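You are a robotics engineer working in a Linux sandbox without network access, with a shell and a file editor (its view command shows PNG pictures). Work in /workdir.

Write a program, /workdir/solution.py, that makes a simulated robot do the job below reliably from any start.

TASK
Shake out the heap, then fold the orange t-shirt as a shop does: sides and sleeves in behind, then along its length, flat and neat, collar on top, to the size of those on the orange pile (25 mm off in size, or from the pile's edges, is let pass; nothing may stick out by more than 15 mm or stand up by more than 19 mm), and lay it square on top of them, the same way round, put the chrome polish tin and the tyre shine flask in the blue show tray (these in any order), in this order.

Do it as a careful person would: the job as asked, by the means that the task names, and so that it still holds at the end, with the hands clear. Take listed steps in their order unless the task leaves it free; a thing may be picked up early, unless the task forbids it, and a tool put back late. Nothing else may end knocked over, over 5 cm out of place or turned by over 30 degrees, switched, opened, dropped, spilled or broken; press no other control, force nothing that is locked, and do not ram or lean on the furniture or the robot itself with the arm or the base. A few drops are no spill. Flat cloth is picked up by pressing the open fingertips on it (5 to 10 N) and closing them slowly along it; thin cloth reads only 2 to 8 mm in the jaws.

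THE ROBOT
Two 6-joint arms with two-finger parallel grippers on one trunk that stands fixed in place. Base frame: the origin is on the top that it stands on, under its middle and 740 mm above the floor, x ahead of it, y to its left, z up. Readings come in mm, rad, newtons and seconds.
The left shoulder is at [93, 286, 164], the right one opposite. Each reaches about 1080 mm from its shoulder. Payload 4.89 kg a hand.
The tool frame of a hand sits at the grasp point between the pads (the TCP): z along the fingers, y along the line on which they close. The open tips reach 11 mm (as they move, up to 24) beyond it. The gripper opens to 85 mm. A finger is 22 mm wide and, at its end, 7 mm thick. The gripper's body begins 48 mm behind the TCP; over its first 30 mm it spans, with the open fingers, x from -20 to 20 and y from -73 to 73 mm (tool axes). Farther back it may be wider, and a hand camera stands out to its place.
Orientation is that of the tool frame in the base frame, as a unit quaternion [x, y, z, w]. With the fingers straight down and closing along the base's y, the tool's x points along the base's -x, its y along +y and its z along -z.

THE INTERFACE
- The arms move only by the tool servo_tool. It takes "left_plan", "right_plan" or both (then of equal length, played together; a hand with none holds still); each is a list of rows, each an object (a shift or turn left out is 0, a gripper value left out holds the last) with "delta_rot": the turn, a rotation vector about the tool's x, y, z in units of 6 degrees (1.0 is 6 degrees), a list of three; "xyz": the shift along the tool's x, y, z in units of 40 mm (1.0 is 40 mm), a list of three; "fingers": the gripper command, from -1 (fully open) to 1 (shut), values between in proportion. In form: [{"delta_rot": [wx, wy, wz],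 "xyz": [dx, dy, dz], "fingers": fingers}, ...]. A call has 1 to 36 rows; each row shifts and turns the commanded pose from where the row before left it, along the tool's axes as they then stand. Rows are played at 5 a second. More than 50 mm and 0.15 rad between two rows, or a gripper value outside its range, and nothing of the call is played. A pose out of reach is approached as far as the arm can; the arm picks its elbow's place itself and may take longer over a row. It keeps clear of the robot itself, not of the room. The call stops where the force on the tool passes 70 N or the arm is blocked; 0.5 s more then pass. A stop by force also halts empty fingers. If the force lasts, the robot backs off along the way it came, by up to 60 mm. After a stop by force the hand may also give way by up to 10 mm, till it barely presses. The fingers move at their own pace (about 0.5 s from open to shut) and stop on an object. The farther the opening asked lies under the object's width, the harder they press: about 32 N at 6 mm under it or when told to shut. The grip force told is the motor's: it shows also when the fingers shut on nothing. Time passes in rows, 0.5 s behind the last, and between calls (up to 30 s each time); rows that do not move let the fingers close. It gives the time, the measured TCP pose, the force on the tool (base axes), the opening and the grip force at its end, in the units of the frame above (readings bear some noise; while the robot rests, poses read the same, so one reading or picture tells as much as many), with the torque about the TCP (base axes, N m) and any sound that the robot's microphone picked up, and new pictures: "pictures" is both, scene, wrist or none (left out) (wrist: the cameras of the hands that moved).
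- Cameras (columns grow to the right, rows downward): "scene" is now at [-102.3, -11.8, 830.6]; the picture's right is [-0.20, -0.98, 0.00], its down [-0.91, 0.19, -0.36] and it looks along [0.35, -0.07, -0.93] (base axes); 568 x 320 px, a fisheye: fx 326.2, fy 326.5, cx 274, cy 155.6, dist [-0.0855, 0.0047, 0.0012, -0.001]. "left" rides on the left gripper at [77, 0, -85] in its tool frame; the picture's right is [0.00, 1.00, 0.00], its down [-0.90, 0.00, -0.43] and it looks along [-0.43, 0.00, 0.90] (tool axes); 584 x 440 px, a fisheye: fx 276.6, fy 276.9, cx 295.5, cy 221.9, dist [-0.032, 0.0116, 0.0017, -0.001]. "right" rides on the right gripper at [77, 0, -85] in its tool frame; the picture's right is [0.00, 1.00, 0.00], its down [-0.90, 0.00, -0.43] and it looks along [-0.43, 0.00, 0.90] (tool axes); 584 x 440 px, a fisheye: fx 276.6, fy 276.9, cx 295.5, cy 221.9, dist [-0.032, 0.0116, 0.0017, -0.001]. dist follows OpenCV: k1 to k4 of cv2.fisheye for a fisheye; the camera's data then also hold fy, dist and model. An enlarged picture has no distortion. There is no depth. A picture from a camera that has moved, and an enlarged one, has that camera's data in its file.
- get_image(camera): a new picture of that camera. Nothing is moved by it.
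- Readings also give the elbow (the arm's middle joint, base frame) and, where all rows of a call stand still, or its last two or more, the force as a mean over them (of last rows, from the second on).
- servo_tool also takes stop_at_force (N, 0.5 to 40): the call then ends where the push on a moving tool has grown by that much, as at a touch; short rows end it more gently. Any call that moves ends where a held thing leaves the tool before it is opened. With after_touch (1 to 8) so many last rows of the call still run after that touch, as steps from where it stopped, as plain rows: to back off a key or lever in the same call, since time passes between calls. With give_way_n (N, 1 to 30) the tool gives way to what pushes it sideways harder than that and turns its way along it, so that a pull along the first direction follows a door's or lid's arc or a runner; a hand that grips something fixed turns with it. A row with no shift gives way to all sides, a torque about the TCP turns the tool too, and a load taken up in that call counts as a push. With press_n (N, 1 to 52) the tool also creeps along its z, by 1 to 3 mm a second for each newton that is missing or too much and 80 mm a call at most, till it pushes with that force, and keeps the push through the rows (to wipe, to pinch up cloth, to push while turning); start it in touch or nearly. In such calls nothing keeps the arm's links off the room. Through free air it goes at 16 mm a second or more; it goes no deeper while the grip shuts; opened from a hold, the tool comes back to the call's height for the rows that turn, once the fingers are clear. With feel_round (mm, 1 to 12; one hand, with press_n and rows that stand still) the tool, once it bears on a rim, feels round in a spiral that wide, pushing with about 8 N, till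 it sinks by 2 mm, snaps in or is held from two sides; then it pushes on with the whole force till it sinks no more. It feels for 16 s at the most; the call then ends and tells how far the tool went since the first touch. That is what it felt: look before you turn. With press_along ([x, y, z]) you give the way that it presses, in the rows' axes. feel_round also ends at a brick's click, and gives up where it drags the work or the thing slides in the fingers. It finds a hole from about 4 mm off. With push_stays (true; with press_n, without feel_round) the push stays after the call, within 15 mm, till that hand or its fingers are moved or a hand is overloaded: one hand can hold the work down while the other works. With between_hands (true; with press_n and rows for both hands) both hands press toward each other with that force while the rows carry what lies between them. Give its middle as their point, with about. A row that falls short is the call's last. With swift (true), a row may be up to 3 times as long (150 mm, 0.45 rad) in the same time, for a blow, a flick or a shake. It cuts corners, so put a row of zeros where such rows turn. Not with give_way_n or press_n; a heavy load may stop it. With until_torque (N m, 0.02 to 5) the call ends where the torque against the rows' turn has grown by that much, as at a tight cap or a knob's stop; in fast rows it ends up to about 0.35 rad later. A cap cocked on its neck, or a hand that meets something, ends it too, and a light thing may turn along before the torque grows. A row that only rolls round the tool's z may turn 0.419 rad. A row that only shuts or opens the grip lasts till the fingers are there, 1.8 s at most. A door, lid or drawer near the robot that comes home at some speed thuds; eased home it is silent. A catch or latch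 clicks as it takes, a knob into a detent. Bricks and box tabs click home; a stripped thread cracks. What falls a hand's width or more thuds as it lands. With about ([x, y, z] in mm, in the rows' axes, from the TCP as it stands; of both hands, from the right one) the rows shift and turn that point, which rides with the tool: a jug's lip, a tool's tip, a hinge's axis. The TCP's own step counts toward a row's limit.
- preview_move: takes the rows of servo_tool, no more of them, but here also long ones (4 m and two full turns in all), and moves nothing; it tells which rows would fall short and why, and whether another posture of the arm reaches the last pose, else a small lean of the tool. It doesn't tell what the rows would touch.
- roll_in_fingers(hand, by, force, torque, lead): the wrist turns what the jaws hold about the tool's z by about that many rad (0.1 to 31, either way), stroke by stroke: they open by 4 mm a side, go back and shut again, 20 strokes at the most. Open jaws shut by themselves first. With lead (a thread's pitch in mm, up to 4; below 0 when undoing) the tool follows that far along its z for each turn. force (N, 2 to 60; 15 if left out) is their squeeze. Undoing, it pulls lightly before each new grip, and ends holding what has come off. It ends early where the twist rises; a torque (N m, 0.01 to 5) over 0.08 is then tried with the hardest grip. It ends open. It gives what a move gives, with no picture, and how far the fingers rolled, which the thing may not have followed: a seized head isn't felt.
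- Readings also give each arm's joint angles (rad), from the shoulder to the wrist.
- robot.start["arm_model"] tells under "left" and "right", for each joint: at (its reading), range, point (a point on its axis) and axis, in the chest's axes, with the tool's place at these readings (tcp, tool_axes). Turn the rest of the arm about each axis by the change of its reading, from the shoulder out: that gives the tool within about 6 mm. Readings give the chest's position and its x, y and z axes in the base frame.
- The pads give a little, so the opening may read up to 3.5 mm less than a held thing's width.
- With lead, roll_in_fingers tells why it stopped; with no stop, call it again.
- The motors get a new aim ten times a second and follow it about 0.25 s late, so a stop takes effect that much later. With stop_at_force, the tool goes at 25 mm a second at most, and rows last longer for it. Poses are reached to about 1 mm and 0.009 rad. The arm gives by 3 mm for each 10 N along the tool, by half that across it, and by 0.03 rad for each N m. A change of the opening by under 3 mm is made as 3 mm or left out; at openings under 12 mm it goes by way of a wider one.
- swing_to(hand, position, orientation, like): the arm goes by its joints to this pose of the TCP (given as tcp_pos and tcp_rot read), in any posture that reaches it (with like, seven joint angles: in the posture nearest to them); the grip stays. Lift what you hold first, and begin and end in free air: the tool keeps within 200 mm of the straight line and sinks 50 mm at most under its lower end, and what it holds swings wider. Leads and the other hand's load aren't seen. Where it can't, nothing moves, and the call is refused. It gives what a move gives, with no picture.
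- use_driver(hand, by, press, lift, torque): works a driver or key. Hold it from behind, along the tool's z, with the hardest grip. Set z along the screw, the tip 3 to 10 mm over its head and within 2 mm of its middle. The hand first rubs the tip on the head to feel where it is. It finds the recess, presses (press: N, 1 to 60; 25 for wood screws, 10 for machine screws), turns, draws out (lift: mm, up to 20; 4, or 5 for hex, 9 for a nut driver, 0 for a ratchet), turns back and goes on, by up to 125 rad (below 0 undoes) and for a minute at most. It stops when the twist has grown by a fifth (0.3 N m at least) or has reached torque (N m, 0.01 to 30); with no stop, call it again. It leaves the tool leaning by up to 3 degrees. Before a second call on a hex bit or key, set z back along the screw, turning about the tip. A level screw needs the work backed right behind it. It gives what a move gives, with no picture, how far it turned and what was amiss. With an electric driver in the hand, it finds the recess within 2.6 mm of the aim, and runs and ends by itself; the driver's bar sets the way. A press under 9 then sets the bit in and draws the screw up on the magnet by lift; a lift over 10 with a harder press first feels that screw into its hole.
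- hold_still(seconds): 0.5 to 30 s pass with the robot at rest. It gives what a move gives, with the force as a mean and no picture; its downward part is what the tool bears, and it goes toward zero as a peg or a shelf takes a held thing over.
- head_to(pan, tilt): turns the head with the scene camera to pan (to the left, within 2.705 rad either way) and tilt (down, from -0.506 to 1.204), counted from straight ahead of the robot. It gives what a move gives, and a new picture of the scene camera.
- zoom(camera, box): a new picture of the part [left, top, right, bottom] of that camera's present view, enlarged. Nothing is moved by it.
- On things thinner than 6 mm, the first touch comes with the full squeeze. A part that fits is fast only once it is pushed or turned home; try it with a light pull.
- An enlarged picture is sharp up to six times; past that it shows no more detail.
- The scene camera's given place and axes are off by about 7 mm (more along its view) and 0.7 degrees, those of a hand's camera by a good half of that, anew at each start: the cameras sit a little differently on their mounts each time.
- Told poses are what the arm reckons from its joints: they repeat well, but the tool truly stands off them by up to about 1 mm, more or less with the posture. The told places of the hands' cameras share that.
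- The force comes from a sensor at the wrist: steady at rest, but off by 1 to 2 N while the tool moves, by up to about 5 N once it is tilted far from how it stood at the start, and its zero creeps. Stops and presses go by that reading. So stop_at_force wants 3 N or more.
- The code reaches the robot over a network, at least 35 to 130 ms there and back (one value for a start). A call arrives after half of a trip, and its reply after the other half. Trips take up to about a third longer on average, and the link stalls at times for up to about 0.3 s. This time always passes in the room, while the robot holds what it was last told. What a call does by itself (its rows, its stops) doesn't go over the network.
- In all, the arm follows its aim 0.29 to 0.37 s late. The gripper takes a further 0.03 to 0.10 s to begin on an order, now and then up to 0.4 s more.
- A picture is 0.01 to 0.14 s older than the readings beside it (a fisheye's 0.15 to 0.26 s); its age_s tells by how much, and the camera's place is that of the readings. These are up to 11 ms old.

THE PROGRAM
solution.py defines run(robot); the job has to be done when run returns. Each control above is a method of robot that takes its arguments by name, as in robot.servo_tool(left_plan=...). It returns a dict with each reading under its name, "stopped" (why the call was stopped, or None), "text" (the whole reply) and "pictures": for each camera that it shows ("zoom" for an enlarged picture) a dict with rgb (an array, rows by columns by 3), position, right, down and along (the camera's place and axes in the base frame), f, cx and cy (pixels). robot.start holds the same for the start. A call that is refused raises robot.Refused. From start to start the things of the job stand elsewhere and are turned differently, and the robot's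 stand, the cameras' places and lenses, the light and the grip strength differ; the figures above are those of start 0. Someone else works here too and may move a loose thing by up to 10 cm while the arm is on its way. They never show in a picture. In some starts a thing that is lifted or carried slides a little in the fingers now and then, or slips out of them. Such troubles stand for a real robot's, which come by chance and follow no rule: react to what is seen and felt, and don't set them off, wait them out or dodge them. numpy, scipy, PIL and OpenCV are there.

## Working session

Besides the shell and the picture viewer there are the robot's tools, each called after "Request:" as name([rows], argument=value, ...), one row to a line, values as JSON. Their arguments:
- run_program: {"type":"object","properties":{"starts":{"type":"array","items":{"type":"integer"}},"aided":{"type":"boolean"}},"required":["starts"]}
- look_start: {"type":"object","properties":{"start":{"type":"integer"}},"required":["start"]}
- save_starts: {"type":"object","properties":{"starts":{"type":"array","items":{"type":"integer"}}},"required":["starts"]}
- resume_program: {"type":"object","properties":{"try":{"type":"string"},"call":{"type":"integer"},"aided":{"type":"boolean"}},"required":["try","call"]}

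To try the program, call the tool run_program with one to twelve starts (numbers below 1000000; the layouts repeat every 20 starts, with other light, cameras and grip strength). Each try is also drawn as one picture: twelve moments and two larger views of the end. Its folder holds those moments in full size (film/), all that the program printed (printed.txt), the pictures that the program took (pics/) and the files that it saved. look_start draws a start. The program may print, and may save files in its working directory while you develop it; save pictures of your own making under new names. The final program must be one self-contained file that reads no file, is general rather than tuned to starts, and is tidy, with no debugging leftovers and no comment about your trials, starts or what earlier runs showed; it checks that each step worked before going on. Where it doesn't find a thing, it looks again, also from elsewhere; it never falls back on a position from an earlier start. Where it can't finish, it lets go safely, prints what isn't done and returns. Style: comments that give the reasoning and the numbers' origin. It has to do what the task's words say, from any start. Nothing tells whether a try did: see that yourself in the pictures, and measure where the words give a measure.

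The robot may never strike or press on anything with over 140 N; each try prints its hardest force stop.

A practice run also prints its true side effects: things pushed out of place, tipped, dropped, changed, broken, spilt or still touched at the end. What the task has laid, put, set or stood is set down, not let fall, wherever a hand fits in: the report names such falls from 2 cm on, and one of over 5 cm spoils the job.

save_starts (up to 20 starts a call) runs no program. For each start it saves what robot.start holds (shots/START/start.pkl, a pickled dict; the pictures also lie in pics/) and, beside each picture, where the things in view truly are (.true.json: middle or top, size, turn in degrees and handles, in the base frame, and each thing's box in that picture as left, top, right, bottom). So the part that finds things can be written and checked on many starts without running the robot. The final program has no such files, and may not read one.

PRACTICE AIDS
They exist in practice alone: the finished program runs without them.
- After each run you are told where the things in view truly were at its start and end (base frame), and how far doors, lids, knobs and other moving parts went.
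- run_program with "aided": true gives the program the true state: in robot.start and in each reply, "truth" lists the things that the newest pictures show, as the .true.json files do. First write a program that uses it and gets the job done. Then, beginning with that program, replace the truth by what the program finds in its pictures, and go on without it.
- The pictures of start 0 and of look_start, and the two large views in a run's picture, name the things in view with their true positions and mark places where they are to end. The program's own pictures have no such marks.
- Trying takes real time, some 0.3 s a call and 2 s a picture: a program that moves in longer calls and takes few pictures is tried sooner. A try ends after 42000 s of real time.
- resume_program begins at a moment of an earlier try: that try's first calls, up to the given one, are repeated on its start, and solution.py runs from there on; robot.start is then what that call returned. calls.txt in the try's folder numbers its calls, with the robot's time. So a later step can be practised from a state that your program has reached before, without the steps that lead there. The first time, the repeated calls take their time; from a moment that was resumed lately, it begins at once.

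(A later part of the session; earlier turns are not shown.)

```bash
cd /workdir; cat w/p3.py
```

```text
# ----------------------------------------------------------------------------------------- grips

ACROSS_SHIRT = {L: -90 * DEG, R: 90 * DEG}  # yaws that close the jaws along u, with the cameras turned outward
STRIP_THICKNESS, PACKET_THICKNESS = 7, 14  # 4 and 8 sheets, as they read in the jaws
PIN_INSET = 36


def pinch(hand, at, yaw, gap):
    """The poses, from open to shut, that gather a ridge of cloth between the fingertips."""
    lean = Pose.of(vec(*at, 0), within_reach(hand, Pose(at, 0, yaw), gap)[1]).lean
    if norm(lean) > 0.5 * DEG:
        # Both tips must bear on the cloth, so a hand that has to lean closes across its lean.
        outward = angle_of(at - FOOT[hand])
        yaw, lean = outward, unit(lean) * (norm(lean) + 3 * DEG)
        at = at + unit(lean) * 11 * min(1, norm(lean) / 0.3)
    # Two sheets lie 3.4 high, and 2 deeper makes the 7 N that the pinch wants.
    return [resting(hand, Pose(at, 0, yaw, lean, gap * share), 1.4) for share in (1, 0.7, 0.4, 0, 0)]


def scoop(hand, edge, inward, yaw, thickness, floor=0):
    """The poses that take a folded edge with all its layers.

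    The inner fingertip pins the cloth while the outer one sweeps along the floor and in under it.
    """
    poses = []
    for gap in (60, 44, 30, 20, thickness):
        # Leaning further, the wrist would come down to the height of the flask.
        lean = min(np.arcsin(thickness / (gap + FINGER)), 27 * DEG)
        at = edge + inward * (PIN_INSET - (gap + FINGER) / 2 * np.cos(lean))
        poses.append(resting(hand, Pose(at, 0, yaw, lean * inward, gap), floor - 1.5))
    return poses + [poses[-1].but(gap=0)]


# ------------------------------------------------------------------------------------------- job

VIEW = [146, 0, 446, 300]  # the part of a hand's picture that the fingers leave free
CAMERA_BEHIND = 77
OVERVIEW = Pose((500, -130), 620, 0)  # from here the left camera sees the bench's whole width
PARKED = Pose((60, -480), 390, 45 * DEG)  # here the right arm is out of that view

FOLD_LINE = 140  # from the shirt's middle
STRIP_WIDTH = 275
FOLD_FROM_COLLAR = 362
CARRY_FROM_COLLAR = 115
Z_HANG, Z_TURN, Z_BEYOND = 500, 250, 55
TUCK_HEIGHT = 160
NOSE_UP = 35 * DEG
CARRY_REACH = 1050
MOST_ACTIONS = 25


class Job:
    def __init__(self, robot):
        self.robot, self.arms = robot, Arms(robot)
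        self.shift = np.zeros(3)

    # ---- looking

    def picture(self, hand):
        self.robot.hold_still(seconds=0.5)  # a picture is up to 0.26 s old
        zoom = self.robot.zoom(camera=hand, box=VIEW)["pictures"]["zoom"]
        return Picture(zoom, self.shift * (hand == L))

    def withdraw(self, left):
        """Lifts both hands, parks the right one and brings the left one to a pose."""
        now = {hand: self.arms.pose(hand) for hand in (L, R)}
        ways = {hand: [pose.but(z=max(pose.z, 190), gap=OPEN)] for hand, pose in now.items()}
        ways[L] += [left.but(z=min(left.z, max(now[L].z, 390))), left]
        ways[R] += [PARKED.but(at=(250, -480), z=340)] * int(norm(now[R].at - PARKED.at) > 250) + [PARKED]
        self.arms.move(ways, 140)

    def survey(self):
        """Finds the bench's edges, the pile, and the free lane between it and the things by the robot."""
        self.withdraw(OVERVIEW)
        ahead = self.picture(L)
        # Turned half round about itself, the camera errs the opposite way, which reveals its error.
        self.arms.move({L: [OVERVIEW.but(at=2 * ahead.position[:2] - OVERVIEW.at, yaw=-180 * DEG)]}, 140)
        behind = self.picture(L)
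        a, b = (np.float32(np.log(Map(p, 10, (180 + m, -480 + m), (680 - m, 60 - m), 1).blue))
                for p, m in ((ahead, 25), (behind, 0)))
        self.shift = (vec(*cv2.minMaxLoc(cv2.matchTemplate(b, a, cv2.TM_CCOEFF_NORMED))[3], 25) - 25) / 2
        ahead.position += self.shift
        behind.position -= self.shift

        self.right_edge, self.left_edge = bench_edges(Map(ahead, 0, (200, -600), (900, 450)))
        chart = Map(behind, BOARD_TOP, (60, self.right_edge + 8), (400, 60))
        things = chart.blobs(chart.is_blue(), 5000) + chart.blobs(chart.is_wood(), 3000)
        chart = Map(ahead, PILE_TOP, (400, self.right_edge), (1100, self.left_edge))
        orange = chart.blobs(chart.is_orange(), 3e4)
        if not things or not orange:
            raise Trouble("the tray, the board or the pile is not in view")
        self.things_end = max(blob.outline[:, 0].max() for blob in things)
        self.things_middle = np.mean([blob.middle for blob in things], 0)
        self.home = self.pile = self.find_pile(max(orange, key=lambda blob: blob.middle[0]).middle)
        self.lane = (self.things_end + self.home.corners()[:, 0].min()) / 2

    def find_pile(self, near, top=PILE_TOP, beside=None):
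        """The pile seen from right above, where none of its sides show. `beside` is a box to ignore."""
        for _ in range(3):
            self.withdraw(Pose(near + vec(CAMERA_BEHIND - 60, 0), 440, 0))
            chart = Map(self.picture(L), top, near - 300, near + 300)
            mask = chart.is_orange() & ~(chart.hidden_by(beside, PILE_TOP) if beside else False)
            for blob in chart.blobs(mask, 5e4)[:1]:
                if norm(blob.box.middle - near) < 45 and abs(blob.box.length - PILE_LENGTH) < 60:
                    self.pile_seen = blob
                    return Box(blob.box.middle, blob.box.axis, PILE_WIDTH, PILE_LENGTH)
                near = blob.box.middle
        raise Trouble("the pile can't be made out")

    def find_shirt(self):
        for side in (0, -120, 120):
            self.withdraw(OVERVIEW.but(at=OVERVIEW.at + vec(0, side)))
            chart = Map(self.picture(L), 8, (160, self.right_edge + 2), (940, self.left_edge - 2))
            for shirt in chart.blobs(chart.is_orange() & ~chart.hidden_by(self.pile, PILE_TOP), 1.5e4, 9):
                return shirt
        raise Trouble("the shirt is not on the bench")

    # ---- taking hold of cloth and letting go

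    def take(self, grips, force=7):
        """Comes down with open fingers, corrects the height by the force felt, and closes."""
        arms = self.arms
        ways = {}
        for hand, (first, *_) in grips.items():
            now = arms.pose(hand)
            halfway = now.towards(first, 0.6).but(z=max(0.6 * now.z, 200), gap=first.gap)
            ways[hand] = [halfway, first.but(z=first.z + 120), first.but(z=first.z + 55)]
        arms.move(ways, [140, 140, 70])
        free = {hand: arms.push(hand) for hand in grips}
        arms.move({hand: [poses[0].but(z=poses[0].z + 15), poses[0]] for hand, poses in grips.items()}, [45, 20])
        closing = {}
        for hand, poses in grips.items():
            # The arm gives 0.3 mm for each N.
            rise = np.clip(0.3 * (arms.push(hand) - free[hand] - force), -2.5, 12)
            offset = arms.pose(hand).z - poses[0].z + rise
            closing[hand] = [pose.but(z=pose.z + offset) for pose in poses]
        arms.move(closing)
        for hand in grips:
            if arms.gap(hand) < 1.2:
                raise Trouble(f"the {hand} hand caught no cloth")

    def lay(self, ways, opening, step=48):
        """Follows the ways, then goes through each hand's opening poses and lifts clear."""
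        count = len(ways[L])
        ways = {hand: ways[hand] + poses + [poses[-1].but(z=poses[-1].z + 45)] for hand, poses in opening.items()}
        self.arms.move(ways, list(np.broadcast_to(step, count)) + [48] * (len(ways[L]) - count))

    def lay_pinched(self, ways, step=48):
        ends = {hand: way[-1] for hand, way in ways.items()}
        self.lay(ways, {hand: [end.but(z=end.z + dz, gap=40) for dz in (1, 2, 4)] for hand, end in ends.items()}, step)

    def put_down(self):
        """After a mishap: lays whatever cloth is still held into the lane, and opens both hands."""
        spots = {L: (self.lane + 70, self.right_edge + 430), R: (self.lane - 70, self.right_edge + 150)}
        now = {hand: self.arms.pose(hand) for hand in (L, R)}
        ways = {hand: [pose.but(z=max(pose.z, 300))] for hand, pose in now.items()}
        holding = [hand for hand in (L, R) if self.arms.asked[hand] < 20 and self.arms.gap(hand) > 1.2]
        if holding and max(now[hand].z for hand in holding) > 40:
            for hand in (L, R):
                over = Pose(spots[hand], 450, ACROSS_SHIRT[hand])
                ways[hand] += [over, over.but(z=30) if hand in holding else over]
            self.arms.move(ways, 90)
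        self.arms.move({hand: [self.arms.pose(hand).but(gap=50)] * 2 for hand in (L, R)})

    # ---- from the heap to the flat shirt

    def shake_out(self, shirt):
        """Hangs the shirt from its most outlying tip, shakes it and takes its lowest corner too."""
        outline = shirt.outline[self.pile.outside(shirt.outline) > 50]
        tip = outline[np.argmax(norm(outline - shirt.middle))]
        inward = shirt.inward(tip)
        self.take({L: pinch(L, tip + 18 * inward, wrap(angle_of(inward) + 65 * DEG, np.pi) - 65 * DEG, 70)}, 6)

        # Its diagonal is 777 long, so at 860 it hangs free.
        spot = vec(self.lane + 15, self.right_edge + 250)
        high = Pose(spot, 860, ACROSS_SHIRT[L], 60 * DEG * unit(spot - FOOT[L]))
        low = high.but(z=770)
        foot, line = vec(self.lane - 45, self.right_edge + 70), heading(77 * DEG)
        left = [self.arms.pose(L).but(z=180), high.but(z=580, lean=(0, 0)), high] + [low, low, high, high] * 2
        left += [Pose(foot, z, high.yaw) for z in (830, 765)]
        # Lowered at 45 degrees, the cloth is laid down from its lowest corner on without being dragged.
        left += [Pose(foot + s * line, 765 - s, high.yaw) for s in (120, 260, 450)]
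        above = Pose(foot + 20 * line, 240, angle_of(line))
        waiting = above.but(at=foot - vec(260, 40), z=330)
        right = [PARKED] * (len(left) - 3) + [waiting, waiting.towards(above, 0.3), above]
        self.arms.move({L: left, R: right}, [100, 100, 100] + [120] * 8 + [100, 70, 70, 70, 70])

        chart = Map(self.picture(R), 5, (foot[0] - 150, self.right_edge + 2), foot + vec(190, 280))
        for tail in chart.blobs(chart.is_orange(), 1500, 9)[:1]:
            corner = tail.extreme(-line)
            self.take({R: pinch(R, corner + 18 * tail.inward(corner), angle_of(line), 60)})
            # A shirt that hung shorter than its diagonal has touched down later.
            return self.lay_diagonal(735 - max((corner - foot) @ line - 80, 0))
        raise Trouble("the shirt's lowest corner is not in view")

    def lay_diagonal(self, span):
        """Held by a sleeve and the opposite hem corner, the other sleeve hangs lowest and is laid out flat."""
        lane, edge = self.lane, self.right_edge
        hang, onward = vec(max(lane - 420, 115), min(edge + 418, -62)), heading(-70 * DEG)
        stages = [  # the right hand's place and height; from it to the left hand: angle, share of the span
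            (self.arms.pose(R).at, 260, 75, 0.75), ((lane - 255, edge + 180), 540, 47, 0.9), (hang, 520, 20, 1),
            (hang - 20 * onward, 450, 20, 1), (hang + 220 * onward, 210, 20, 1),
            ((lane - 150, edge + 110), 110, 33, 0.65), ((lane - 110, edge + 50), 12, 43, 0.46)]
        right = [Pose(at, z, 35 * DEG) for at, z, _, _ in stages]
        left = [Pose(at + span * share * heading(degrees * DEG), z, -145 * DEG) for at, z, degrees, share in stages]
        left[0], left[-1] = left[0].but(z=420, yaw=-110 * DEG), left[-1].but(z=22)
        self.lay_pinched({L: left, R: right}, [80, 80, 80, 55, 55, 55, 55])

    def lay_flat(self, shoulder, corner):
        """Hangs the shirt from one side and lays it down towards the robot, the held side last."""
        self.take({L: pinch(L, shoulder, ACROSS_SHIRT[L], 45), R: pinch(R, corner, ACROSS_SHIRT[R], 45)})
        hem = min(self.right_edge + 15, -430)  # the left hand has to get past its own foot
        v = {R: hem, L: hem + 550}
        far = min(self.home.corners()[:, 0].min() + 15, 740)
        # The hands stop short of the things by the robot; the pleat that this leaves falls out later.
        beside_foot = FOOT[L][0] + np.sqrt(max(FOOT_CLEARANCE ** 2 - (FOOT[L][1] - v[L]) ** 2, 0))
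        last = {R: max(far - 440, self.things_end + 45)}
        last[L] = max(far - 440, self.things_end + 15, beside_foot if beside_foot > FOOT[L][0] else 0)
        ways = {}
        # The far sleeve hangs 120 lower than the body. It touches down first, further out, and so lies outward.
        for hand, first in ((L, far + 105), (R, min(far - 40, 650))):
            stages = [(first - 130, 600), (first, 565), (far, 440), (far - 220, 210), (0, 30), (0, 6)]
            now = self.arms.pose(hand)
            ways[hand] = [now.but(z=180)] + [Pose((max(u, last[hand]), v[hand]), z, now.yaw) for u, z in stages]
        self.lay_pinched(ways, [90, 90, 80, 55, 55, 55, 48])

    # ---- folding

    def strip_site(self, span):
        """Where the hands are to end the side fold: the right one's place, and the way to the left one."""
        def drawback(site):
            hem, axis = site
            shoulder = hem + span * axis
            turning_point = shoulder - (STRIP_WIDTH + Z_BEYOND) * right_of(axis)
            clashes = (SHOULDER_CLEARANCE - norm(turning_point - FOOT[L]),
                       30 - self.pile.outside(hem + np.outer(np.arange(0, span + 30, 20), axis)).min())
            return 10 * np.maximum(clashes, 0).sum() + hem[0] + 100 * axis[0] + 0.04 * (self.right_edge + 10 - hem[1]) ** 2

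        least = max(self.things_end + 65, 340) + STRIP_WIDTH
        return min(((vec(least + du, self.right_edge + dv), heading(degrees * DEG)) for du in range(0, 130, 10)
                    for dv in range(10, -50, -5) for degrees in range(78, 91, 2)), key=drawback)

    def fold_sides(self, shirt, collar, corner, axis):
        """Folds both sides in behind, holding the far fold line at the shoulder and the hem.

        Hanging from that line, the far side drops behind the body by itself. The near side is laid down
        first, towards the robot; the hands then turn back and lay the body over it.
        """
        shoulder = shirt.edge(collar + FOLD_LINE * right_of(axis) - 150 * axis, axis) - 16 * axis
        hem = shirt.edge(corner + (FOLD_LINE - HALF_WIDTH) * right_of(axis) + 100 * axis, -axis) + 16 * axis
        self.take({L: pinch(L, shoulder, ACROSS_SHIRT[L], 40), R: pinch(R, hem, ACROSS_SHIRT[R], 40)})
        span = norm(shoulder - hem) + 12  # a slight pull keeps the fold straight
        end, axis = self.strip_site(span)
        across, w = right_of(axis), STRIP_WIDTH
        stages = [(-130, 330), (-70, Z_HANG + 15), (-70, Z_HANG), (-w - Z_BEYOND, Z_TURN), (-140, 110), (-40, 27), (0, 6)]
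        ways = {}
        for hand, y in ((L, span), (R, 0)):
            now = self.arms.pose(hand)
            ways[hand] = [now.but(at=now.at - 50 * across + 0.01 * (y - span / 2) * axis, z=120)]
            ways[hand] += [Pose(end + y * axis + x * across, z, now.yaw) for x, z in stages]
        self.lay_pinched(ways, [60, 80, 80, 10, 48, 48, 48, 30])

    def fold_length(self, shirt, strip):
        """Lifts the strip a little at the fold's place and rolls it back over its own hem end."""
        axis, across, fold = strip.axis, strip.across, strip.point(0, strip.length / 2 - FOLD_FROM_COLLAR)
        edges = {L: shirt.edge(fold, across), R: shirt.edge(fold, -across)}
        grips = {hand: scoop(hand, edges[hand], side * across, ACROSS_SHIRT[hand] + angle_of(across), STRIP_THICKNESS)
                 for hand, side in ((L, -1), (R, 1))}
        self.take(grips, 5)
        tail, h = strip.length - FOLD_FROM_COLLAR, TUCK_HEIGHT
        # Moving towards the collar first drags the hem along, so that the fold will end on the bench.
        back = (self.right_edge + 20 - min(edge[1] for edge in edges.values())) / axis[1]
        hem = back + tail + 20
        ahead = hem + tail + 25 - h
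        stages = [  # how far towards the collar, how high, and the lean that keeps the two arms apart there
            (25, h / 2, 1.2), (0.7 * h, h, 1.7), (ahead, h, 1.9), (hem - 150, h, 1.5), (back + 35, 0.45 * h, 1.2), (back, 10, 1)]
        ways = {hand: [held.but(at=held.at + y * axis, z=held.z + z, lean=held.lean * more) for y, z, more in stages]
                for hand, (*_, held) in grips.items()}
        self.lay(ways, {hand: [pose.but(at=pose.at + back * axis, z=pose.z + 10) for pose in poses[-2::-1]]
                        for hand, poses in grips.items()})

    # ---- onto the pile

    def slide_pile(self, goal):
        """Moves the pile in one stroke of the open fingers against a long side."""
        pile = self.pile
        shift, turn = goal.middle - pile.middle, wrap(angle_of(goal.axis) - angle_of(pile.axis))
        side = -np.sign(shift @ pile.across)
        # Pushed off its middle by c, a sliding box turns by c / 127^2 for each mm; 127 is its mean radius.
        offset = np.clip(side * 127 ** 2 * turn / norm(shift), -115, 115)

        def fingers(share, distance, z):
            box = Box(pile.middle + share * shift, heading(angle_of(pile.axis) + share * turn), 0, 0)
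            # From the robot's side the hand leans, so that only its tips touch, below what lies on top.
            lean = 20 * DEG * box.across * (side < 0)
            return Pose(box.point(side * (PILE_WIDTH / 2 + 10 + distance), offset), z, angle_of(box.across), lean, OPEN)

        self.arms.move({L: [fingers(0, 25, 220), fingers(0, 25, 80)]}, 120)
        self.arms.move({L: [fingers(0, 25, 9)] + [fingers(share, 0, 9) for share in np.linspace(0, 1, 5)]
                        + [fingers(1, 20, 9), fingers(1, 25, 90)]}, [35] + [13] * 5 + [25, 45])

    def bring_pile_in_reach(self, packet):
        """The right arm can't reach over the pile where it stands, so it is drawn closer for a moment."""
        def reach(pile):
            ends = (-packet.length / 2 - 10, packet.length / 2 - CARRY_FROM_COLLAR)
            return max(norm(pile.point(PIN_INSET - packet.width / 2, y) - FOOT[R]) for y in ends)

        def drawback(goal):
            rim = np.array([goal.point(-goal.width / 2, y) for y in np.linspace(-0.5, 0.5, 20) * goal.length])
            grip_y = packet.length / 2 - CARRY_FROM_COLLAR
            clashes = (reach(goal) - CARRY_REACH, 12 - packet.outside(rim).min(),
                       70 - goal.outside(packet.point(packet.width / 2, grip_y)))
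            return np.maximum(clashes, 0).sum() + 0.05 * norm(goal.middle - pile.middle)

        for _ in range(2):
            pile = self.pile
            if reach(pile) < CARRY_REACH + 15:
                return
            start = angle_of(pile.axis)
            goals = [Box(pile.middle + travel * left_of(heading(start + turn / 2)), heading(start + turn), pile.width, pile.length)
                     for travel in range(15, 220, 5) for turn in np.linspace(0, 115 * travel / 127 ** 2, 9)
                     if start + turn < 112 * DEG or turn == 0]
            goal = min(goals, key=drawback)
            self.slide_pile(goal)
            self.pile = self.find_pile(goal.middle, beside=packet)

    def stack(self, packet):
        """Carries the packet by its long sides, where the grips also hold its hem, and lays it on the pile."""
        self.bring_pile_in_reach(packet)
        pile, grip_y = self.pile, packet.length / 2 - CARRY_FROM_COLLAR
        sides = {L: 1, R: -1}

        def grips(box, floor=0):
            return {hand: scoop(hand, box.point(side * packet.width / 2, grip_y), -side * box.across,
                                angle_of(-box.axis), PACKET_THICKNESS, floor) for hand, side in sides.items()}

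        self.take(grips(packet), 5)
        tail = packet.length - CARRY_FROM_COLLAR
        between = Box((packet.middle + pile.middle) / 2, unit(packet.axis + pile.axis), 0, 0)
        stages = [  # over which box, how far towards its collar, how high, and how much nose up
            (packet, -20, 110, 0.5), (packet, -90, tail + 30, 1), (between, -130, tail + 70, 1),
            (pile, -tail - 10, tail + 65, 1), (pile, -tail - 10, tail + PILE_TOP, 1),
            (pile, -90, PILE_TOP + 90, 1), (pile, 0, PILE_TOP + 25, 1), (pile, 0, PILE_TOP + 3, 0)]
        ways = {L: [], R: []}
        for box, y, z, nose in stages:
            for hand, poses in grips(box).items():
                pose = poses[-1].turned(nose * NOSE_UP * vec(*box.across, 0))
                ways[hand].append(pose.but(at=pose.at + y * box.axis, z=pose.z + z))
        self.lay(ways, {hand: poses[-2::-1] for hand, poses in grips(pile, PILE_TOP + 3).items()})

    def return_pile(self):
        for _ in range(3):
            self.pile = self.find_pile(self.pile.middle, PILE_TOP + 10)
            if abs((self.home.middle - self.pile.middle) @ self.pile.across) < 12:
                break
            self.slide_pile(self.home)
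            self.pile = self.home

    def next_action(self, shirt):
        """The action that the shirt's present shape calls for, and its arguments."""
        diagonal, flat, printed = as_diagonal(shirt), as_flat(shirt), shirt.print_middle()
        if printed is not None and shirt.fill > 0.8:
            box, ragged = as_folded(shirt)
            neat = ragged < 30 and abs(box.width - PILE_WIDTH) < 35 and abs((printed - box.middle) @ box.across) < 35
            if neat and abs(box.length - PILE_LENGTH) < 45:
                return self.stack, box
            if neat and abs(box.length - LENGTH) < 50:
                return self.fold_length, shirt, box
        if flat and printed is not None:
            return self.fold_sides, shirt, *flat
        if flat:
            # Face down: laid towards the robot from its far side, it is turned over.
            collar, corner, axis = flat
            shoulder = shirt.edge(collar + 200 * right_of(axis) - 150 * axis, axis) - 15 * axis
            return self.lay_flat, shoulder, corner + 18 * shirt.inward(corner)
        return (self.lay_flat, *diagonal) if diagonal else (self.shake_out, shirt)

    def fold_shirt(self):
        for _ in range(MOST_ACTIONS):
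            shirt = self.find_shirt()
            try:
                action, *arguments = self.next_action(shirt)
                action(*arguments)
                if action == self.stack:
                    return self.return_pile()
            except Trouble as trouble:
                print("Once more, since", trouble)
                self.put_down()
        raise Trouble("the shirt would not fold neatly")

    # ---- the tin and the flask

    def locate(self, find, near, z):
        """Moves the right camera over a thing till it is seen from right above, first from higher up if need be."""
        def seen_from(spot, height):
            now = self.arms.pose(R)
            pose = Pose(spot + CAMERA_BEHIND * heading(PARKED.yaw), height, PARKED.yaw, gap=OPEN)
            self.arms.move({R: [now.but(z=max(now.z, 150)), pose]}, 110)
            return find(self.picture(R), spot)

        wider = [self.things_middle + offset for offset in ((0, 0), (0, -150), (0, 120), (120, -50))]
        for _ in range(8):
            box = seen_from(near, z)
            while box is None and wider:
                box, near = seen_from(wider.pop(0), 400), None
            if box is None:
                break
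            if near is not None and norm(box.middle - near) < 10:
                return box
            near = box.middle
        raise Trouble("it is nowhere in view")

    def put_in_tray(self, find, width, grip_z, clearance, end):
        """Stands a thing in one half of the tray, gripped across `width` with the tips at height grip_z.

        It is carried with its foot at the height `clearance`, no higher than it must, in case it slips.
        """
        arms, near, tray = self.arms, self.things_middle, None
        for _ in range(5):
            tray = self.locate(find_tray, tray.middle if tray else near, 260)
            thing = self.locate(find, near, 170)
            near = thing.middle
            if tray.outside(thing.middle) < -width / 2:
                return
            # In the tray the jaws close across it, and the camera stands out away from the flask.
            yaw = grip_yaw = angle_of(tray.axis)
            if find is find_flask:
                grip_yaw = wrap(angle_of(thing.across), np.pi)
                yaw = grip_yaw + wrap(yaw - grip_yaw, np.pi)
            grip = Pose(thing.middle, grip_z, grip_yaw, gap=OPEN)
            arms.move({R: [grip.but(z=170), grip.but(z=grip_z + 70)]})
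            arms.move({R: [grip]}, 20, stop_at_force=5)
            if not arms.state["stopped"]:
                arms.move({R: [grip.but(gap=gap) for gap in (width + 10, width + 2, width - 5, width - 5)]})
            if abs(arms.gap(R) - width) < 4.5 and arms.state[R + "_gripper_force"] > 8:
                spot, clear = tray.point(0, 38 * end), grip_z - BOARD_TOP + clearance
                try:
                    arms.move({R: [Pose(thing.middle, clear, grip_yaw), Pose(spot, clear, yaw)]}, 30)
                except Trouble as trouble:
                    print("Once more, since", trouble)
                # Wherever the hand has got to, what it holds is set down by touch rather than let fall.
                near = arms.pose(R).at
                arms.move({R: [arms.pose(R).but(z=grip_z - 12)]}, 8, stop_at_force=4)
            arms.move({R: [arms.pose(R).but(gap=max(width + 20, arms.gap(R)))] * 3})
        raise Trouble("it could not be stood in the tray")


def run(robot):
    job = Job(robot)
    steps = {
        "looking the bench over": job.survey,
        "folding the t-shirt onto the pile": job.fold_shirt,
        "putting the flask in the tray": lambda: job.put_in_tray(find_flask, FLASK_WIDTH, 55, BOARD_TOP + TIN_HEIGHT + 6, 1),
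        "putting the tin in the tray": lambda: job.put_in_tray(find_tin, TIN_WIDTH, 22, TRAY_TOP + 8, -1),
        "clearing the hands": lambda: job.withdraw(OVERVIEW)}
    for done, step in enumerate(steps.values()):
        try:
            step()
        except (Trouble, robot.Refused) as trouble:
            print(f"Stopped, since {trouble}. Not done:", ", ".join(list(steps)[done:]))
            return
```

```bash
cd /workdir; cat w/hx.py w/r1.py w/r2.py w/v9.py; cat w/dry.py; cat w/show.py; cat w/lg.sh; cat w/rv.py
```

```text
# ======================================================================== trial harness
import time, pickle, traceback
_LOG = open('log.txt', 'w'); _print = print
def print(*a, **k):
    _LOG.write(' '.join(str(x) for x in a) + '\n'); _LOG.flush()
np.set_printoptions(precision=1, suppress=True)
STARTPOS = [[523, 396], [624, 342], [548, 304], [461, 524], [495, 264], [552, 251], [520, 293], [537, 335], [575, 407], [482, 287], [529, 187], [610, 331], [543, 307], [570, 378], [497, 261], [501, 252], [502, 250], [540, 152], [526, 390], [571, 359]]
def B3(p): return TO_BENCH.apply(p)
def I(p): return np.round(p).astype(int).tolist()
class Logged:
    def __init__(s, robot):
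        s.r = robot; s.start = robot.start; s.Refused = robot.Refused; s.n = 0; s.T = {}; s.log = []; s.t0 = time.time(); s.lastT = None
        for th in reversed(robot.start.get('truth') or []): s.T[th['name']] = th
    def __getattr__(s, name):
        def call(**k):
            t = time.time(); o = getattr(s.r, name)(**k); s.n += 1
            for th in reversed(o.get('truth') or []): s.T[th['name']] = th
            line = '%3d %-10s %2d wall %5.1f' % (s.n, name, len(k.get('left_plan') or k.get('right_plan') or []), time.time() - t)
            if 'left_tcp_pos' in o:
                line += ' t=%.1f' % o['time_s']
                for h in (L, R):
                    if name == 'servo_tool' and h + '_plan' in k:
                        r = TO_BENCH * Rotation.from_quat(o[h + '_tcp_rot']); g = min(o[h + '_grip_width'], 85)
                        p = Pose.of(B3(o[h + '_tcp_pos']) + tip_reach(g) * r.apply(UP), r)
                        line += ' | %s %s y%d l%d w%.1f g%d F%s' % (h[0].upper(), p.tips, p.yaw / DEG, norm(p.lean) / DEG, g, o[h + '_gripper_force'], B3(o[h + '_contact_force']))
            print(line, (o.get('stopped') or '')[:160])
            for l in o.get('text', '').split('\n'):
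                if any(w in l for w in ('reach', 'sound', 'short', 'heard')): print('      !', l[:260])
            th = s.T.get('orange t-shirt')
            if th and th != s.lastT:
                s.lastT = th; print('      T', I(B3(th['own_corners'])), I(B3(th['neck'])), th['lies_open'], th['top_z'])
            s.log.append((s.n, name, '', {a: b for a, b in o.items() if a != 'pictures'}))
            pickle.dump(s.log, open('log.pkl', 'wb'))
            return o
        return call
def show(v):
    if isinstance(v, Box): return 'Box(%s %.1fdeg %dx%d)' % (v.middle, angle_of(v.axis) / DEG - 90, v.width, v.length)
    if isinstance(v, Blob): return 'Blob(%s area %d fill %.2f)' % (show(v.box), v.area, v.fill)
    if isinstance(v, (tuple, list)): return '(' + ', '.join(map(show, v)) + ')'
    if isinstance(v, dict): return show(list(v.values()))
    return getattr(v, '__name__', None) or str(v)
def traced(f):
    def g(self, *a, **k):
        print('==', f.__name__, show(a), 'min %.1f' % ((time.time() - self.robot.t0) / 60)); r = f(self, *a, **k)
        if r is not None: print('  ->', f.__name__, show(r))
        return r
    return g
for _n in 'survey find_pile find_shirt put_down shake_out lay_diagonal lay_flat strip_site fold_sides fold_length slide_pile stack return_pile locate put_in_tray'.split():
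    if hasattr(Job, _n): setattr(Job, _n, traced(getattr(Job, _n)))
def save_view(blob, name, pts=()):
    m = blob.map; im = np.ascontiguousarray(np.clip(m.rgb * 140, 0, 255).astype(np.uint8)[:, :, ::-1])
    cv2.polylines(im, [m.cells(blob.outline)], True, (0, 255, 0), 1)
    for p in pts: cv2.circle(im, tuple(int(x) for x in m.cells(p)), 3, (255, 0, 0), -1)
    cv2.imwrite('v_%s.png' % name, im.transpose(1, 0, 2)[::-1, ::-1])
def truth_box(t): return Box(B3(t['centre'])[:2], left_of(heading(wrap((t['yaw'] - 45) * DEG, np.pi))), *t['size'][:2])
def which(robot): return int(np.argmin(norm(np.array(STARTPOS) - robot.start['left_tcp_pos'][:2])))
def report(job):
    print('shift', job.shift, 'edges', job.right_edge, job.left_edge, 'things_end %.0f lane %.0f' % (job.things_end, job.lane), show(job.home))
    for n, t in job.robot.T.items():
        if t.get('size') and 'centre' in t: print('   truth', n, show(truth_box(t)), 'max u %.0f' % truth_box(t).corners()[:, 0].max())
def attempt(job, f, *a):
    try: return f(*a)
    except (Trouble, job.robot.Refused) as e:
        print('!!! TROUBLE', f.__name__, e); job.notes.append(str(e)[:60])
class Shape:
    edge = Blob.edge
    def __init__(s, box):
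        c = box.corners(); s.outline = np.vstack([np.linspace(c[i], c[(i + 1) % 4], 400) for i in range(4)])
def rehearse(job, early=True):
    arms = job.arms; edge = job.right_edge; lane = job.lane
    real_gap = arms.gap; arms.gap = lambda h: max(real_gap(h), 3)
    job.withdraw(OVERVIEW)
    far = min(job.home.corners()[:, 0].min() + 15, 740); hem = min(edge + 15, -430)
    if early:
        attempt(job, job.shake_out, job.heap)
        if arms.asked[R] > 20:
            attempt(job, job.take, {R: pinch(R, vec(lane - 45, edge + 80), 77 * DEG, 60)}); attempt(job, job.lay_diagonal, 735)
        job.withdraw(OVERVIEW)
        attempt(job, job.lay_flat, vec(lane - 15, min(edge + 550, 70)), vec(lane - 110, edge + 50)); job.withdraw(OVERVIEW)
    body = Box(vec(far - 229, max(hem - 16, edge) + 311), vec(0, 1), 458, 622)
    attempt(job, job.fold_sides, Shape(body), body.point(0, 356), body.point(229, -311), body.axis); job.withdraw(OVERVIEW)
    end, axis = job.strip_site(605)
    strip = Box(end - 137 * right_of(axis) + 317 * axis, axis, 275, 667); fold = strip.point(0, 333 - 362)
    attempt(job, job.fold_length, Shape(strip), strip)
    packet = Box(fold + (edge + 20 - fold[1] + 185) * axis, axis, 280, 370); print('packet', show(packet))
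    attempt(job, job.stack, packet); 
    attempt(job, job.return_pile)
    arms.gap = real_gap
def rehearsal(job):
        job.heap = sh = job.find_shirt(); save_view(sh, 'heap')
        tip = sh.outline[np.argmax(norm(sh.outline - sh.middle))]; inward = sh.inward(tip)
        job.take({L: pinch(L, tip + 18 * inward, wrap(angle_of(inward) + 65 * DEG, np.pi) - 65 * DEG, 70)}, 6)
        p = job.arms.pose(L)
        job.arms.move({L: [p.but(z=300), Pose((640, -50), 780, 0), Pose((680, job.left_edge + 250), 780, 0), Pose((680, job.left_edge + 330), 500, 0), Pose((680, job.left_edge + 330), 100, 0), Pose((680, job.left_edge + 330), 100, 0, gap=85)]}, 140)
        rehearse(job, False); report(job)
        attempt(job, job.put_in_tray, find_flask, FLASK_WIDTH, 55, 52, 1); attempt(job, job.put_in_tray, find_tin, TIN_WIDTH, 22, 38, -1)
        job.withdraw(OVERVIEW)
CURRENT = ['']; SPLITS = {}; SNAP = [0]
def snap(robot, name):
    z = robot.zoom(camera='scene', box=[124, 0, 444, 320])['pictures']['zoom']; SNAP[0] += 1
    cv2.imwrite('s_%02d_%s.png' % (SNAP[0], name), z['rgb'][:, :, ::-1])
_move = Arms.move; _depth = [0]
def _split_move(self, ways, step=48, **o):
    count = max(map(len, ways.values())); steps = list(np.broadcast_to(step, count))
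    cuts = SPLITS.get(CURRENT[0], []) if count >= 9 and not _depth[0] and len(ways) == 2 and self.asked[L] < 20 else []
    _depth[0] += 1
    try:
        for a, b in zip([0] + cuts, cuts + [count]):
            _move(self, {h: w[min(a, len(w) - 1):b] for h, w in ways.items()}, steps[a:b], **o)
            if b < count: snap(self.robot, '%s%d' % (CURRENT[0], b))
    finally: _depth[0] -= 1
Arms.move = _split_move
def named(n):
    f = getattr(Job, n)
    def g(self, *a):
        CURRENT[0] = n
        try: return f(self, *a)
        finally: CURRENT[0] = ''
    g.__name__ = n; setattr(Job, n, g)
for _n in 'shake_out lay_diagonal lay_flat fold_sides fold_length stack'.split(): named(_n)
def rough_flat(shirt):
    corner, axis = shirt.extreme(vec(1, -1)), vec(0, 1)
    for _ in range(2):
        collar, misfit = shirt.collar(axis); diagonal = norm(collar - corner)
        axis = heading(angle_of(collar - corner) - np.arcsin(HALF_WIDTH / max(diagonal, 640)))
    print('rough_flat', collar, corner, angle_of(axis) / DEG - 90, 'misfit', misfit, 'diag', diagonal)
    return collar, corner, axis
def chain(job, minutes, last='', force=True):
    robot = job.robot
    for k in range(12):
        shirt = job.find_shirt(); save_view(shirt, '%02d_%s' % (k, last)); snap(robot, 'after_' + last)
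        if time.time() - robot.t0 > minutes * 60: job.notes.append('TIME'); return
        try:
            action, *args = job.next_action(shirt); th = robot.T.get('orange t-shirt') or {}
            print('print', shirt.print_middle(), 'chosen', action.__name__)
            if shirt.fill > 0.7: print('as_folded', show(as_folded(shirt)))
            if force and last == 'lay_flat' and action.__name__ not in ('fold_sides', 'lay_flat') and th.get('lies_open', 0) > 0.6:
                action, args = job.fold_sides, (shirt, *rough_flat(shirt)); print('FORCED')
            if force and last == 'fold_sides' and action.__name__ != 'fold_length' and shirt.fill > 0.68 and shirt.box.length > 560 and shirt.box.width < 400:
                action, args = job.fold_length, (shirt, as_folded(shirt)[0]); print('FORCED')
            if force and last == 'fold_length' and action.__name__ != 'stack' and shirt.fill > 0.68 and shirt.box.length < 480:
                action, args = job.stack, (as_folded(shirt)[0],); print('FORCED')
            last = action.__name__; job.notes.append(last); action(*args)
            if last == 'stack':
                snap(robot, 'stacked'); job.return_pile(); save_view(job.pile_seen, 'pile'); snap(robot, 'returned'); return True
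        except Trouble as e:
            print('!!! TROUBLE', e); job.notes.append(str(e)[:50]); snap(robot, 'trouble'); job.put_down(); last = 'trouble'
def run(robot):
    job = Job(Logged(robot)); job.notes = []; n = which(robot); globals().update(VARIANTS.get(n, {})); print('layout', n, VARIANTS.get(n))
    try:
        job.robot.head_to(pan=0.48, tilt=0.76); job.survey(); report(job)
        if n in REHEARSE: SPLITS.clear(); rehearsal(job)
        elif chain(job, MINUTES):
            job.put_in_tray(find_flask, FLASK_WIDTH, 55, 52, 1); job.put_in_tray(find_tin, TIN_WIDTH, 22, 38, -1); job.withdraw(OVERVIEW)
        report(job)
    except Exception: print(traceback.format_exc()); job.notes.append('CRASH')
    _print(job.notes)
SPLITS.update({'lay_diagonal': [3], 'lay_flat': [3], 'fold_sides': [4, 5], 'fold_length': [3, 4], 'stack': [3, 5]})
REHEARSE = [3]; MINUTES = 62
VARIANTS = {6: dict(Z_BEYOND=35), 0: dict(Z_TURN=220, TUCK_HEIGHT=130), 17: dict(TUCK_HEIGHT=190), 11: dict(Z_HANG=470)}
# kinematic dry run of the rehearsal: a fake robot that follows the rows with IK
import sys,pickle,os,numpy as np
from scipy.spatial.transform import Rotation as Rot
os.makedirs('/tmp/dry',exist_ok=True); os.chdir('/tmp/dry')
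K={}; exec(open('/workdir/w/lib0.py').read().replace("'log.txt'","'x.txt'"),K)
S={}; exec(''.join(open(f'/workdir/w/{n}.py').read() for n in ('p1','p2','p3','hx','r1')),S); globals().update({k:v for k,v in S.items() if k!='print' and not k.startswith('__')})
class Fake:
    Refused=KeyError
    def __init__(s,n):
        s.start=pickle.load(open(f'/workdir/shots/{n}/start.pkl','rb')); s.st={k:v for k,v in s.start.items() if k not in('pictures','text')}
        s.arm={h:K['Arm'](s.start['arm_model'][h],np.array(s.start['chest position'])) for h in('left','right')}
        s.q={h:s.arm[h].at.copy() for h in s.arm}; s.t=0
    def servo_tool(s,left_plan=None,right_plan=None,swift=False,**k):
        for h,pl in(('left',left_plan),('right',right_plan)):
            if not pl: continue
            p=np.array(s.st[h+'_tcp_pos']); R=Rot.from_quat(s.st[h+'_tcp_rot'])
            for i,r in enumerate(pl):
                d=np.array(r['xyz'])*40; w=np.array(r['delta_rot'])*np.radians(6); f=3 if swift else 1
                assert np.linalg.norm(d)<=50*f and np.linalg.norm(w)<=.15*f,(d,w)
                p=p+R.apply(d); R=R*Rot.from_rotvec(w); q=s.arm[h].ik(p,R,s.q[h])
                if 'fingers' in r: s.st[h+'_grip_width']=max(3,(1-r['fingers'])*42.5)
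                if q is None: S['print']('   IKFAIL',h,i,B3(p).round(),s.q[h].round(2))
                else:
                    if np.abs(q-s.q[h]).max()>0.7: S['print']('   JUMP',h,i,(q-s.q[h]).round(2))
                    s.q[h]=q
            s.st[h+'_joint angles']=list(s.q[h]); s.st[h+'_tcp_pos']=list(p); s.st[h+'_tcp_rot']=list(R.as_quat())
        s.t+=0.2*len(left_plan or right_plan)+.6; s.st['time_s']=round(s.t,1)
        return dict(s.st,text='',stopped=None)
LAY={1:(-490,275,921,4,14),0:(-440,230,850,21,0),3:(-390,337,941,70,-1),17:(-490,270,815,-23,-6),18:(-490,337,916,-4,-17),7:(-490,320,947,-23,4)}
class Heap:
    outline=np.array([[480.,-170],[600,-300],[650,-200]]); middle=np.array([600.,-230])
    def inward(s,p): return np.array([0.9,-0.43])
for n in map(int,sys.argv[1:]):
    S['print']('START',n); e,te,pu,pv,py=LAY[n]
    job=Job(Logged(Fake(n))); job.notes=[]; job.right_edge=e; job.left_edge=e+810; job.things_end=te; job.home=job.pile=Box(vec(pu,pv),heading((90+py)*DEG),286,372); job.lane=(te+job.home.corners()[:,0].min())/2
    job.heap=Heap()
    def pic(h): raise Trouble('no picture')
    job.picture=pic
    sp=job.slide_pile
    def slide(goal): sp(goal); job.true=goal
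    def fp(near,top=0,beside=None): job.withdraw(Pose(near+vec(17,0),440,0)); return job.true
    job.true=job.pile; job.slide_pile=slide; job.find_pile=fp
    rehearse(job)
import sys,glob,os
sys.path.insert(0,'/workdir/w')
from geo import *
# show.py run_dir pattern... -> w/t.png
d=sys.argv[1]; a=[]
sc=float(os.environ.get('SC',1)); cols=int(os.environ.get('COLS',3))
for pat in sys.argv[2:]:
    for f in sorted(glob.glob(f'/workdir/runs/{d}/{pat}')):
        im=cv2.imread(f); im=cv2.resize(im,None,fx=sc,fy=sc,interpolation=cv2.INTER_AREA)
        cv2.putText(im,f.split('/')[3][:12]+' '+os.path.basename(f)[:-4],(4,14),0,0.45,(0,255,0),1); a.append(im)
cv2.imwrite('/workdir/w/t.png',tile(a,cols))
#!/bin/bash
# lg.sh run_dir from_pattern [n]: compact log
grep -v -E 'hold_still|zoom ' /workdir/runs/$1/log.txt | awk '/^      T/{if($0==p)next; p=$0} {print}' | sed -e 's/servo_tool/s/; s/  */ /g; s/\.[0-9]\([] ,]\)/\1/g' | awk -v pat="$2" '$0~pat{f=1} f' | head -${3:-60} | cut -c1-${W:-230}
# load helpers for offline study of a run: views(run) -> list of (call, Picture, truth)
import sys,pickle,glob,json,os,re,numpy as np,cv2
exec(''.join(open(f'/workdir/w/{n}.py').read() for n in ('p1','p2','p3')))
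np.set_printoptions(precision=1,suppress=True)
def loadz(f,shift=np.zeros(3)):
    j=json.load(open(f[:-4]+'.json')); j['rgb']=np.ascontiguousarray(cv2.imread(f)[:,:,::-1]); return Picture(j,shift)
def info(run):
    t=open(f'/workdir/runs/{run}/log.txt').read(); m=re.search(r'shift \[(.*?)\] edges (\S+) (\S+)',t)
    return np.array(m[1].split(),float),float(m[2]),float(m[3])
def truth_at(run,call):
    th=None
    for n,_,_,o in pickle.load(open(f'/workdir/runs/{run}/log.pkl','rb')):
        if n>call: break
        for t in o.get('truth') or []:
            if t['name']=='orange t-shirt': th=t
    return th
def draw(m,pts=(),lines=(),step=50,label=''):
    im=np.ascontiguousarray(np.clip(m.rgb*150,0,255).astype(np.uint8)[:,:,::-1].transpose(1,0,2)[::-1,::-1]); H,W=im.shape[:2]
    px=lambda p:(int(round(W-1-(p[1]-m.low[1])/m.cell)),int(round(H-1-(p[0]-m.low[0])/m.cell)))
    for u in range(int(np.ceil(m.low[0]/step))*step,int(m.low[0]+H*m.cell),step):
        y=px((u,0))[1]; im[y,::4]=255; cv2.putText(im,str(u),(0,y),0,.35,(255,255,0),1)
    for v in range(int(np.ceil(m.low[1]/step))*step,int(m.low[1]+W*m.cell),step):
        x=px((0,v))[0]; im[::4,x]=255
        if v%100==0: cv2.putText(im,str(v),(x-10,H-3),0,.35,(255,255,0),1)
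    for l in lines: cv2.polylines(im,[np.array([px(p) for p in l])],True,(0,255,0),1)
    for p,c in pts: cv2.circle(im,px(p),3,c,-1)
    cv2.putText(im,label,(30,12),0,.45,(0,255,0),1); return im
def tile(a,cols):
    h=max(i.shape[0] for i in a); w=max(i.shape[1] for i in a); o=np.zeros((h*((len(a)+cols-1)//cols),w*cols,3),np.uint8)
    for k,i in enumerate(a): o[k//cols*h:k//cols*h+i.shape[0],k%cols*w:k%cols*w+i.shape[1]]=i
    return o
def views(run):
    """[(call, file, name)] of the find_shirt pictures"""
    t=open(f'/workdir/runs/{run}/log.txt').read().split('\n'); zs=[int(l.split()[0]) for l in t if re.match(r'\s*\d+ zoom',l)]
    fs=sorted(glob.glob(f'/workdir/runs/{run}/pics/*zoom.png')); out=[]; last=None; act='heap'
    for l in t:
        if re.match(r'\s*\d+ zoom',l): last=int(l.split()[0])
        m=re.match(r'== (shake_out|lay_flat|fold_sides|fold_length|stack|put_down|\w*lay\w*|\w*fold\w*)',l)
        if m: act=m[1]
        if '-> find_shirt' in l: out.append((last,fs[zs.index(last)],act))
    return out
def B3(p): return TO_BENCH.apply(p)
```

```bash
cd /workdir; ls sim; ls runs/009_start1; SC=0.8 COLS=5 python3 w/show.py '009_start1' 's_*.png'
```

```text
cl.py
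dstrip17.pkl
dstrip22.pkl
hemover17.pkl
hemover22.pkl
ops.py
pack17_280.pkl
pack17_420.pkl
pack24_280.pkl
pack24_420.pkl
roll17_130.pkl
roll17_200.pkl
roll24_130.pkl
roll24_200.pkl
sh.py
sh17.pkl
sh22.pkl
sh24.pkl
shop17_590.pkl
shop17_680.pkl
shop24_590.pkl
shop24_680.pkl
strip.pkl
strip17.pkl
strip24.pkl
t1.py
t2.py
t3.py
t4.py
t5.py
t6.py
t7.py
t8.py
topover17.pkl
topover22.pkl
calls.txt
film
film.png
log.pkl
log.txt
pics
printed.txt
s_01_after_.png
s_02_lay_diagonal3.png
s_03_after_shake_out.png
s_04_lay_flat3.png
s_05_after_lay_flat.png
s_06_fold_sides4.png
s_07_fold_sides5.png
s_08_after_fold_sides.png
s_09_trouble.png
solution.py
v_00_.png
v_01_shake_out.png
v_02_lay_flat.png
v_03_fold_sides.png
```

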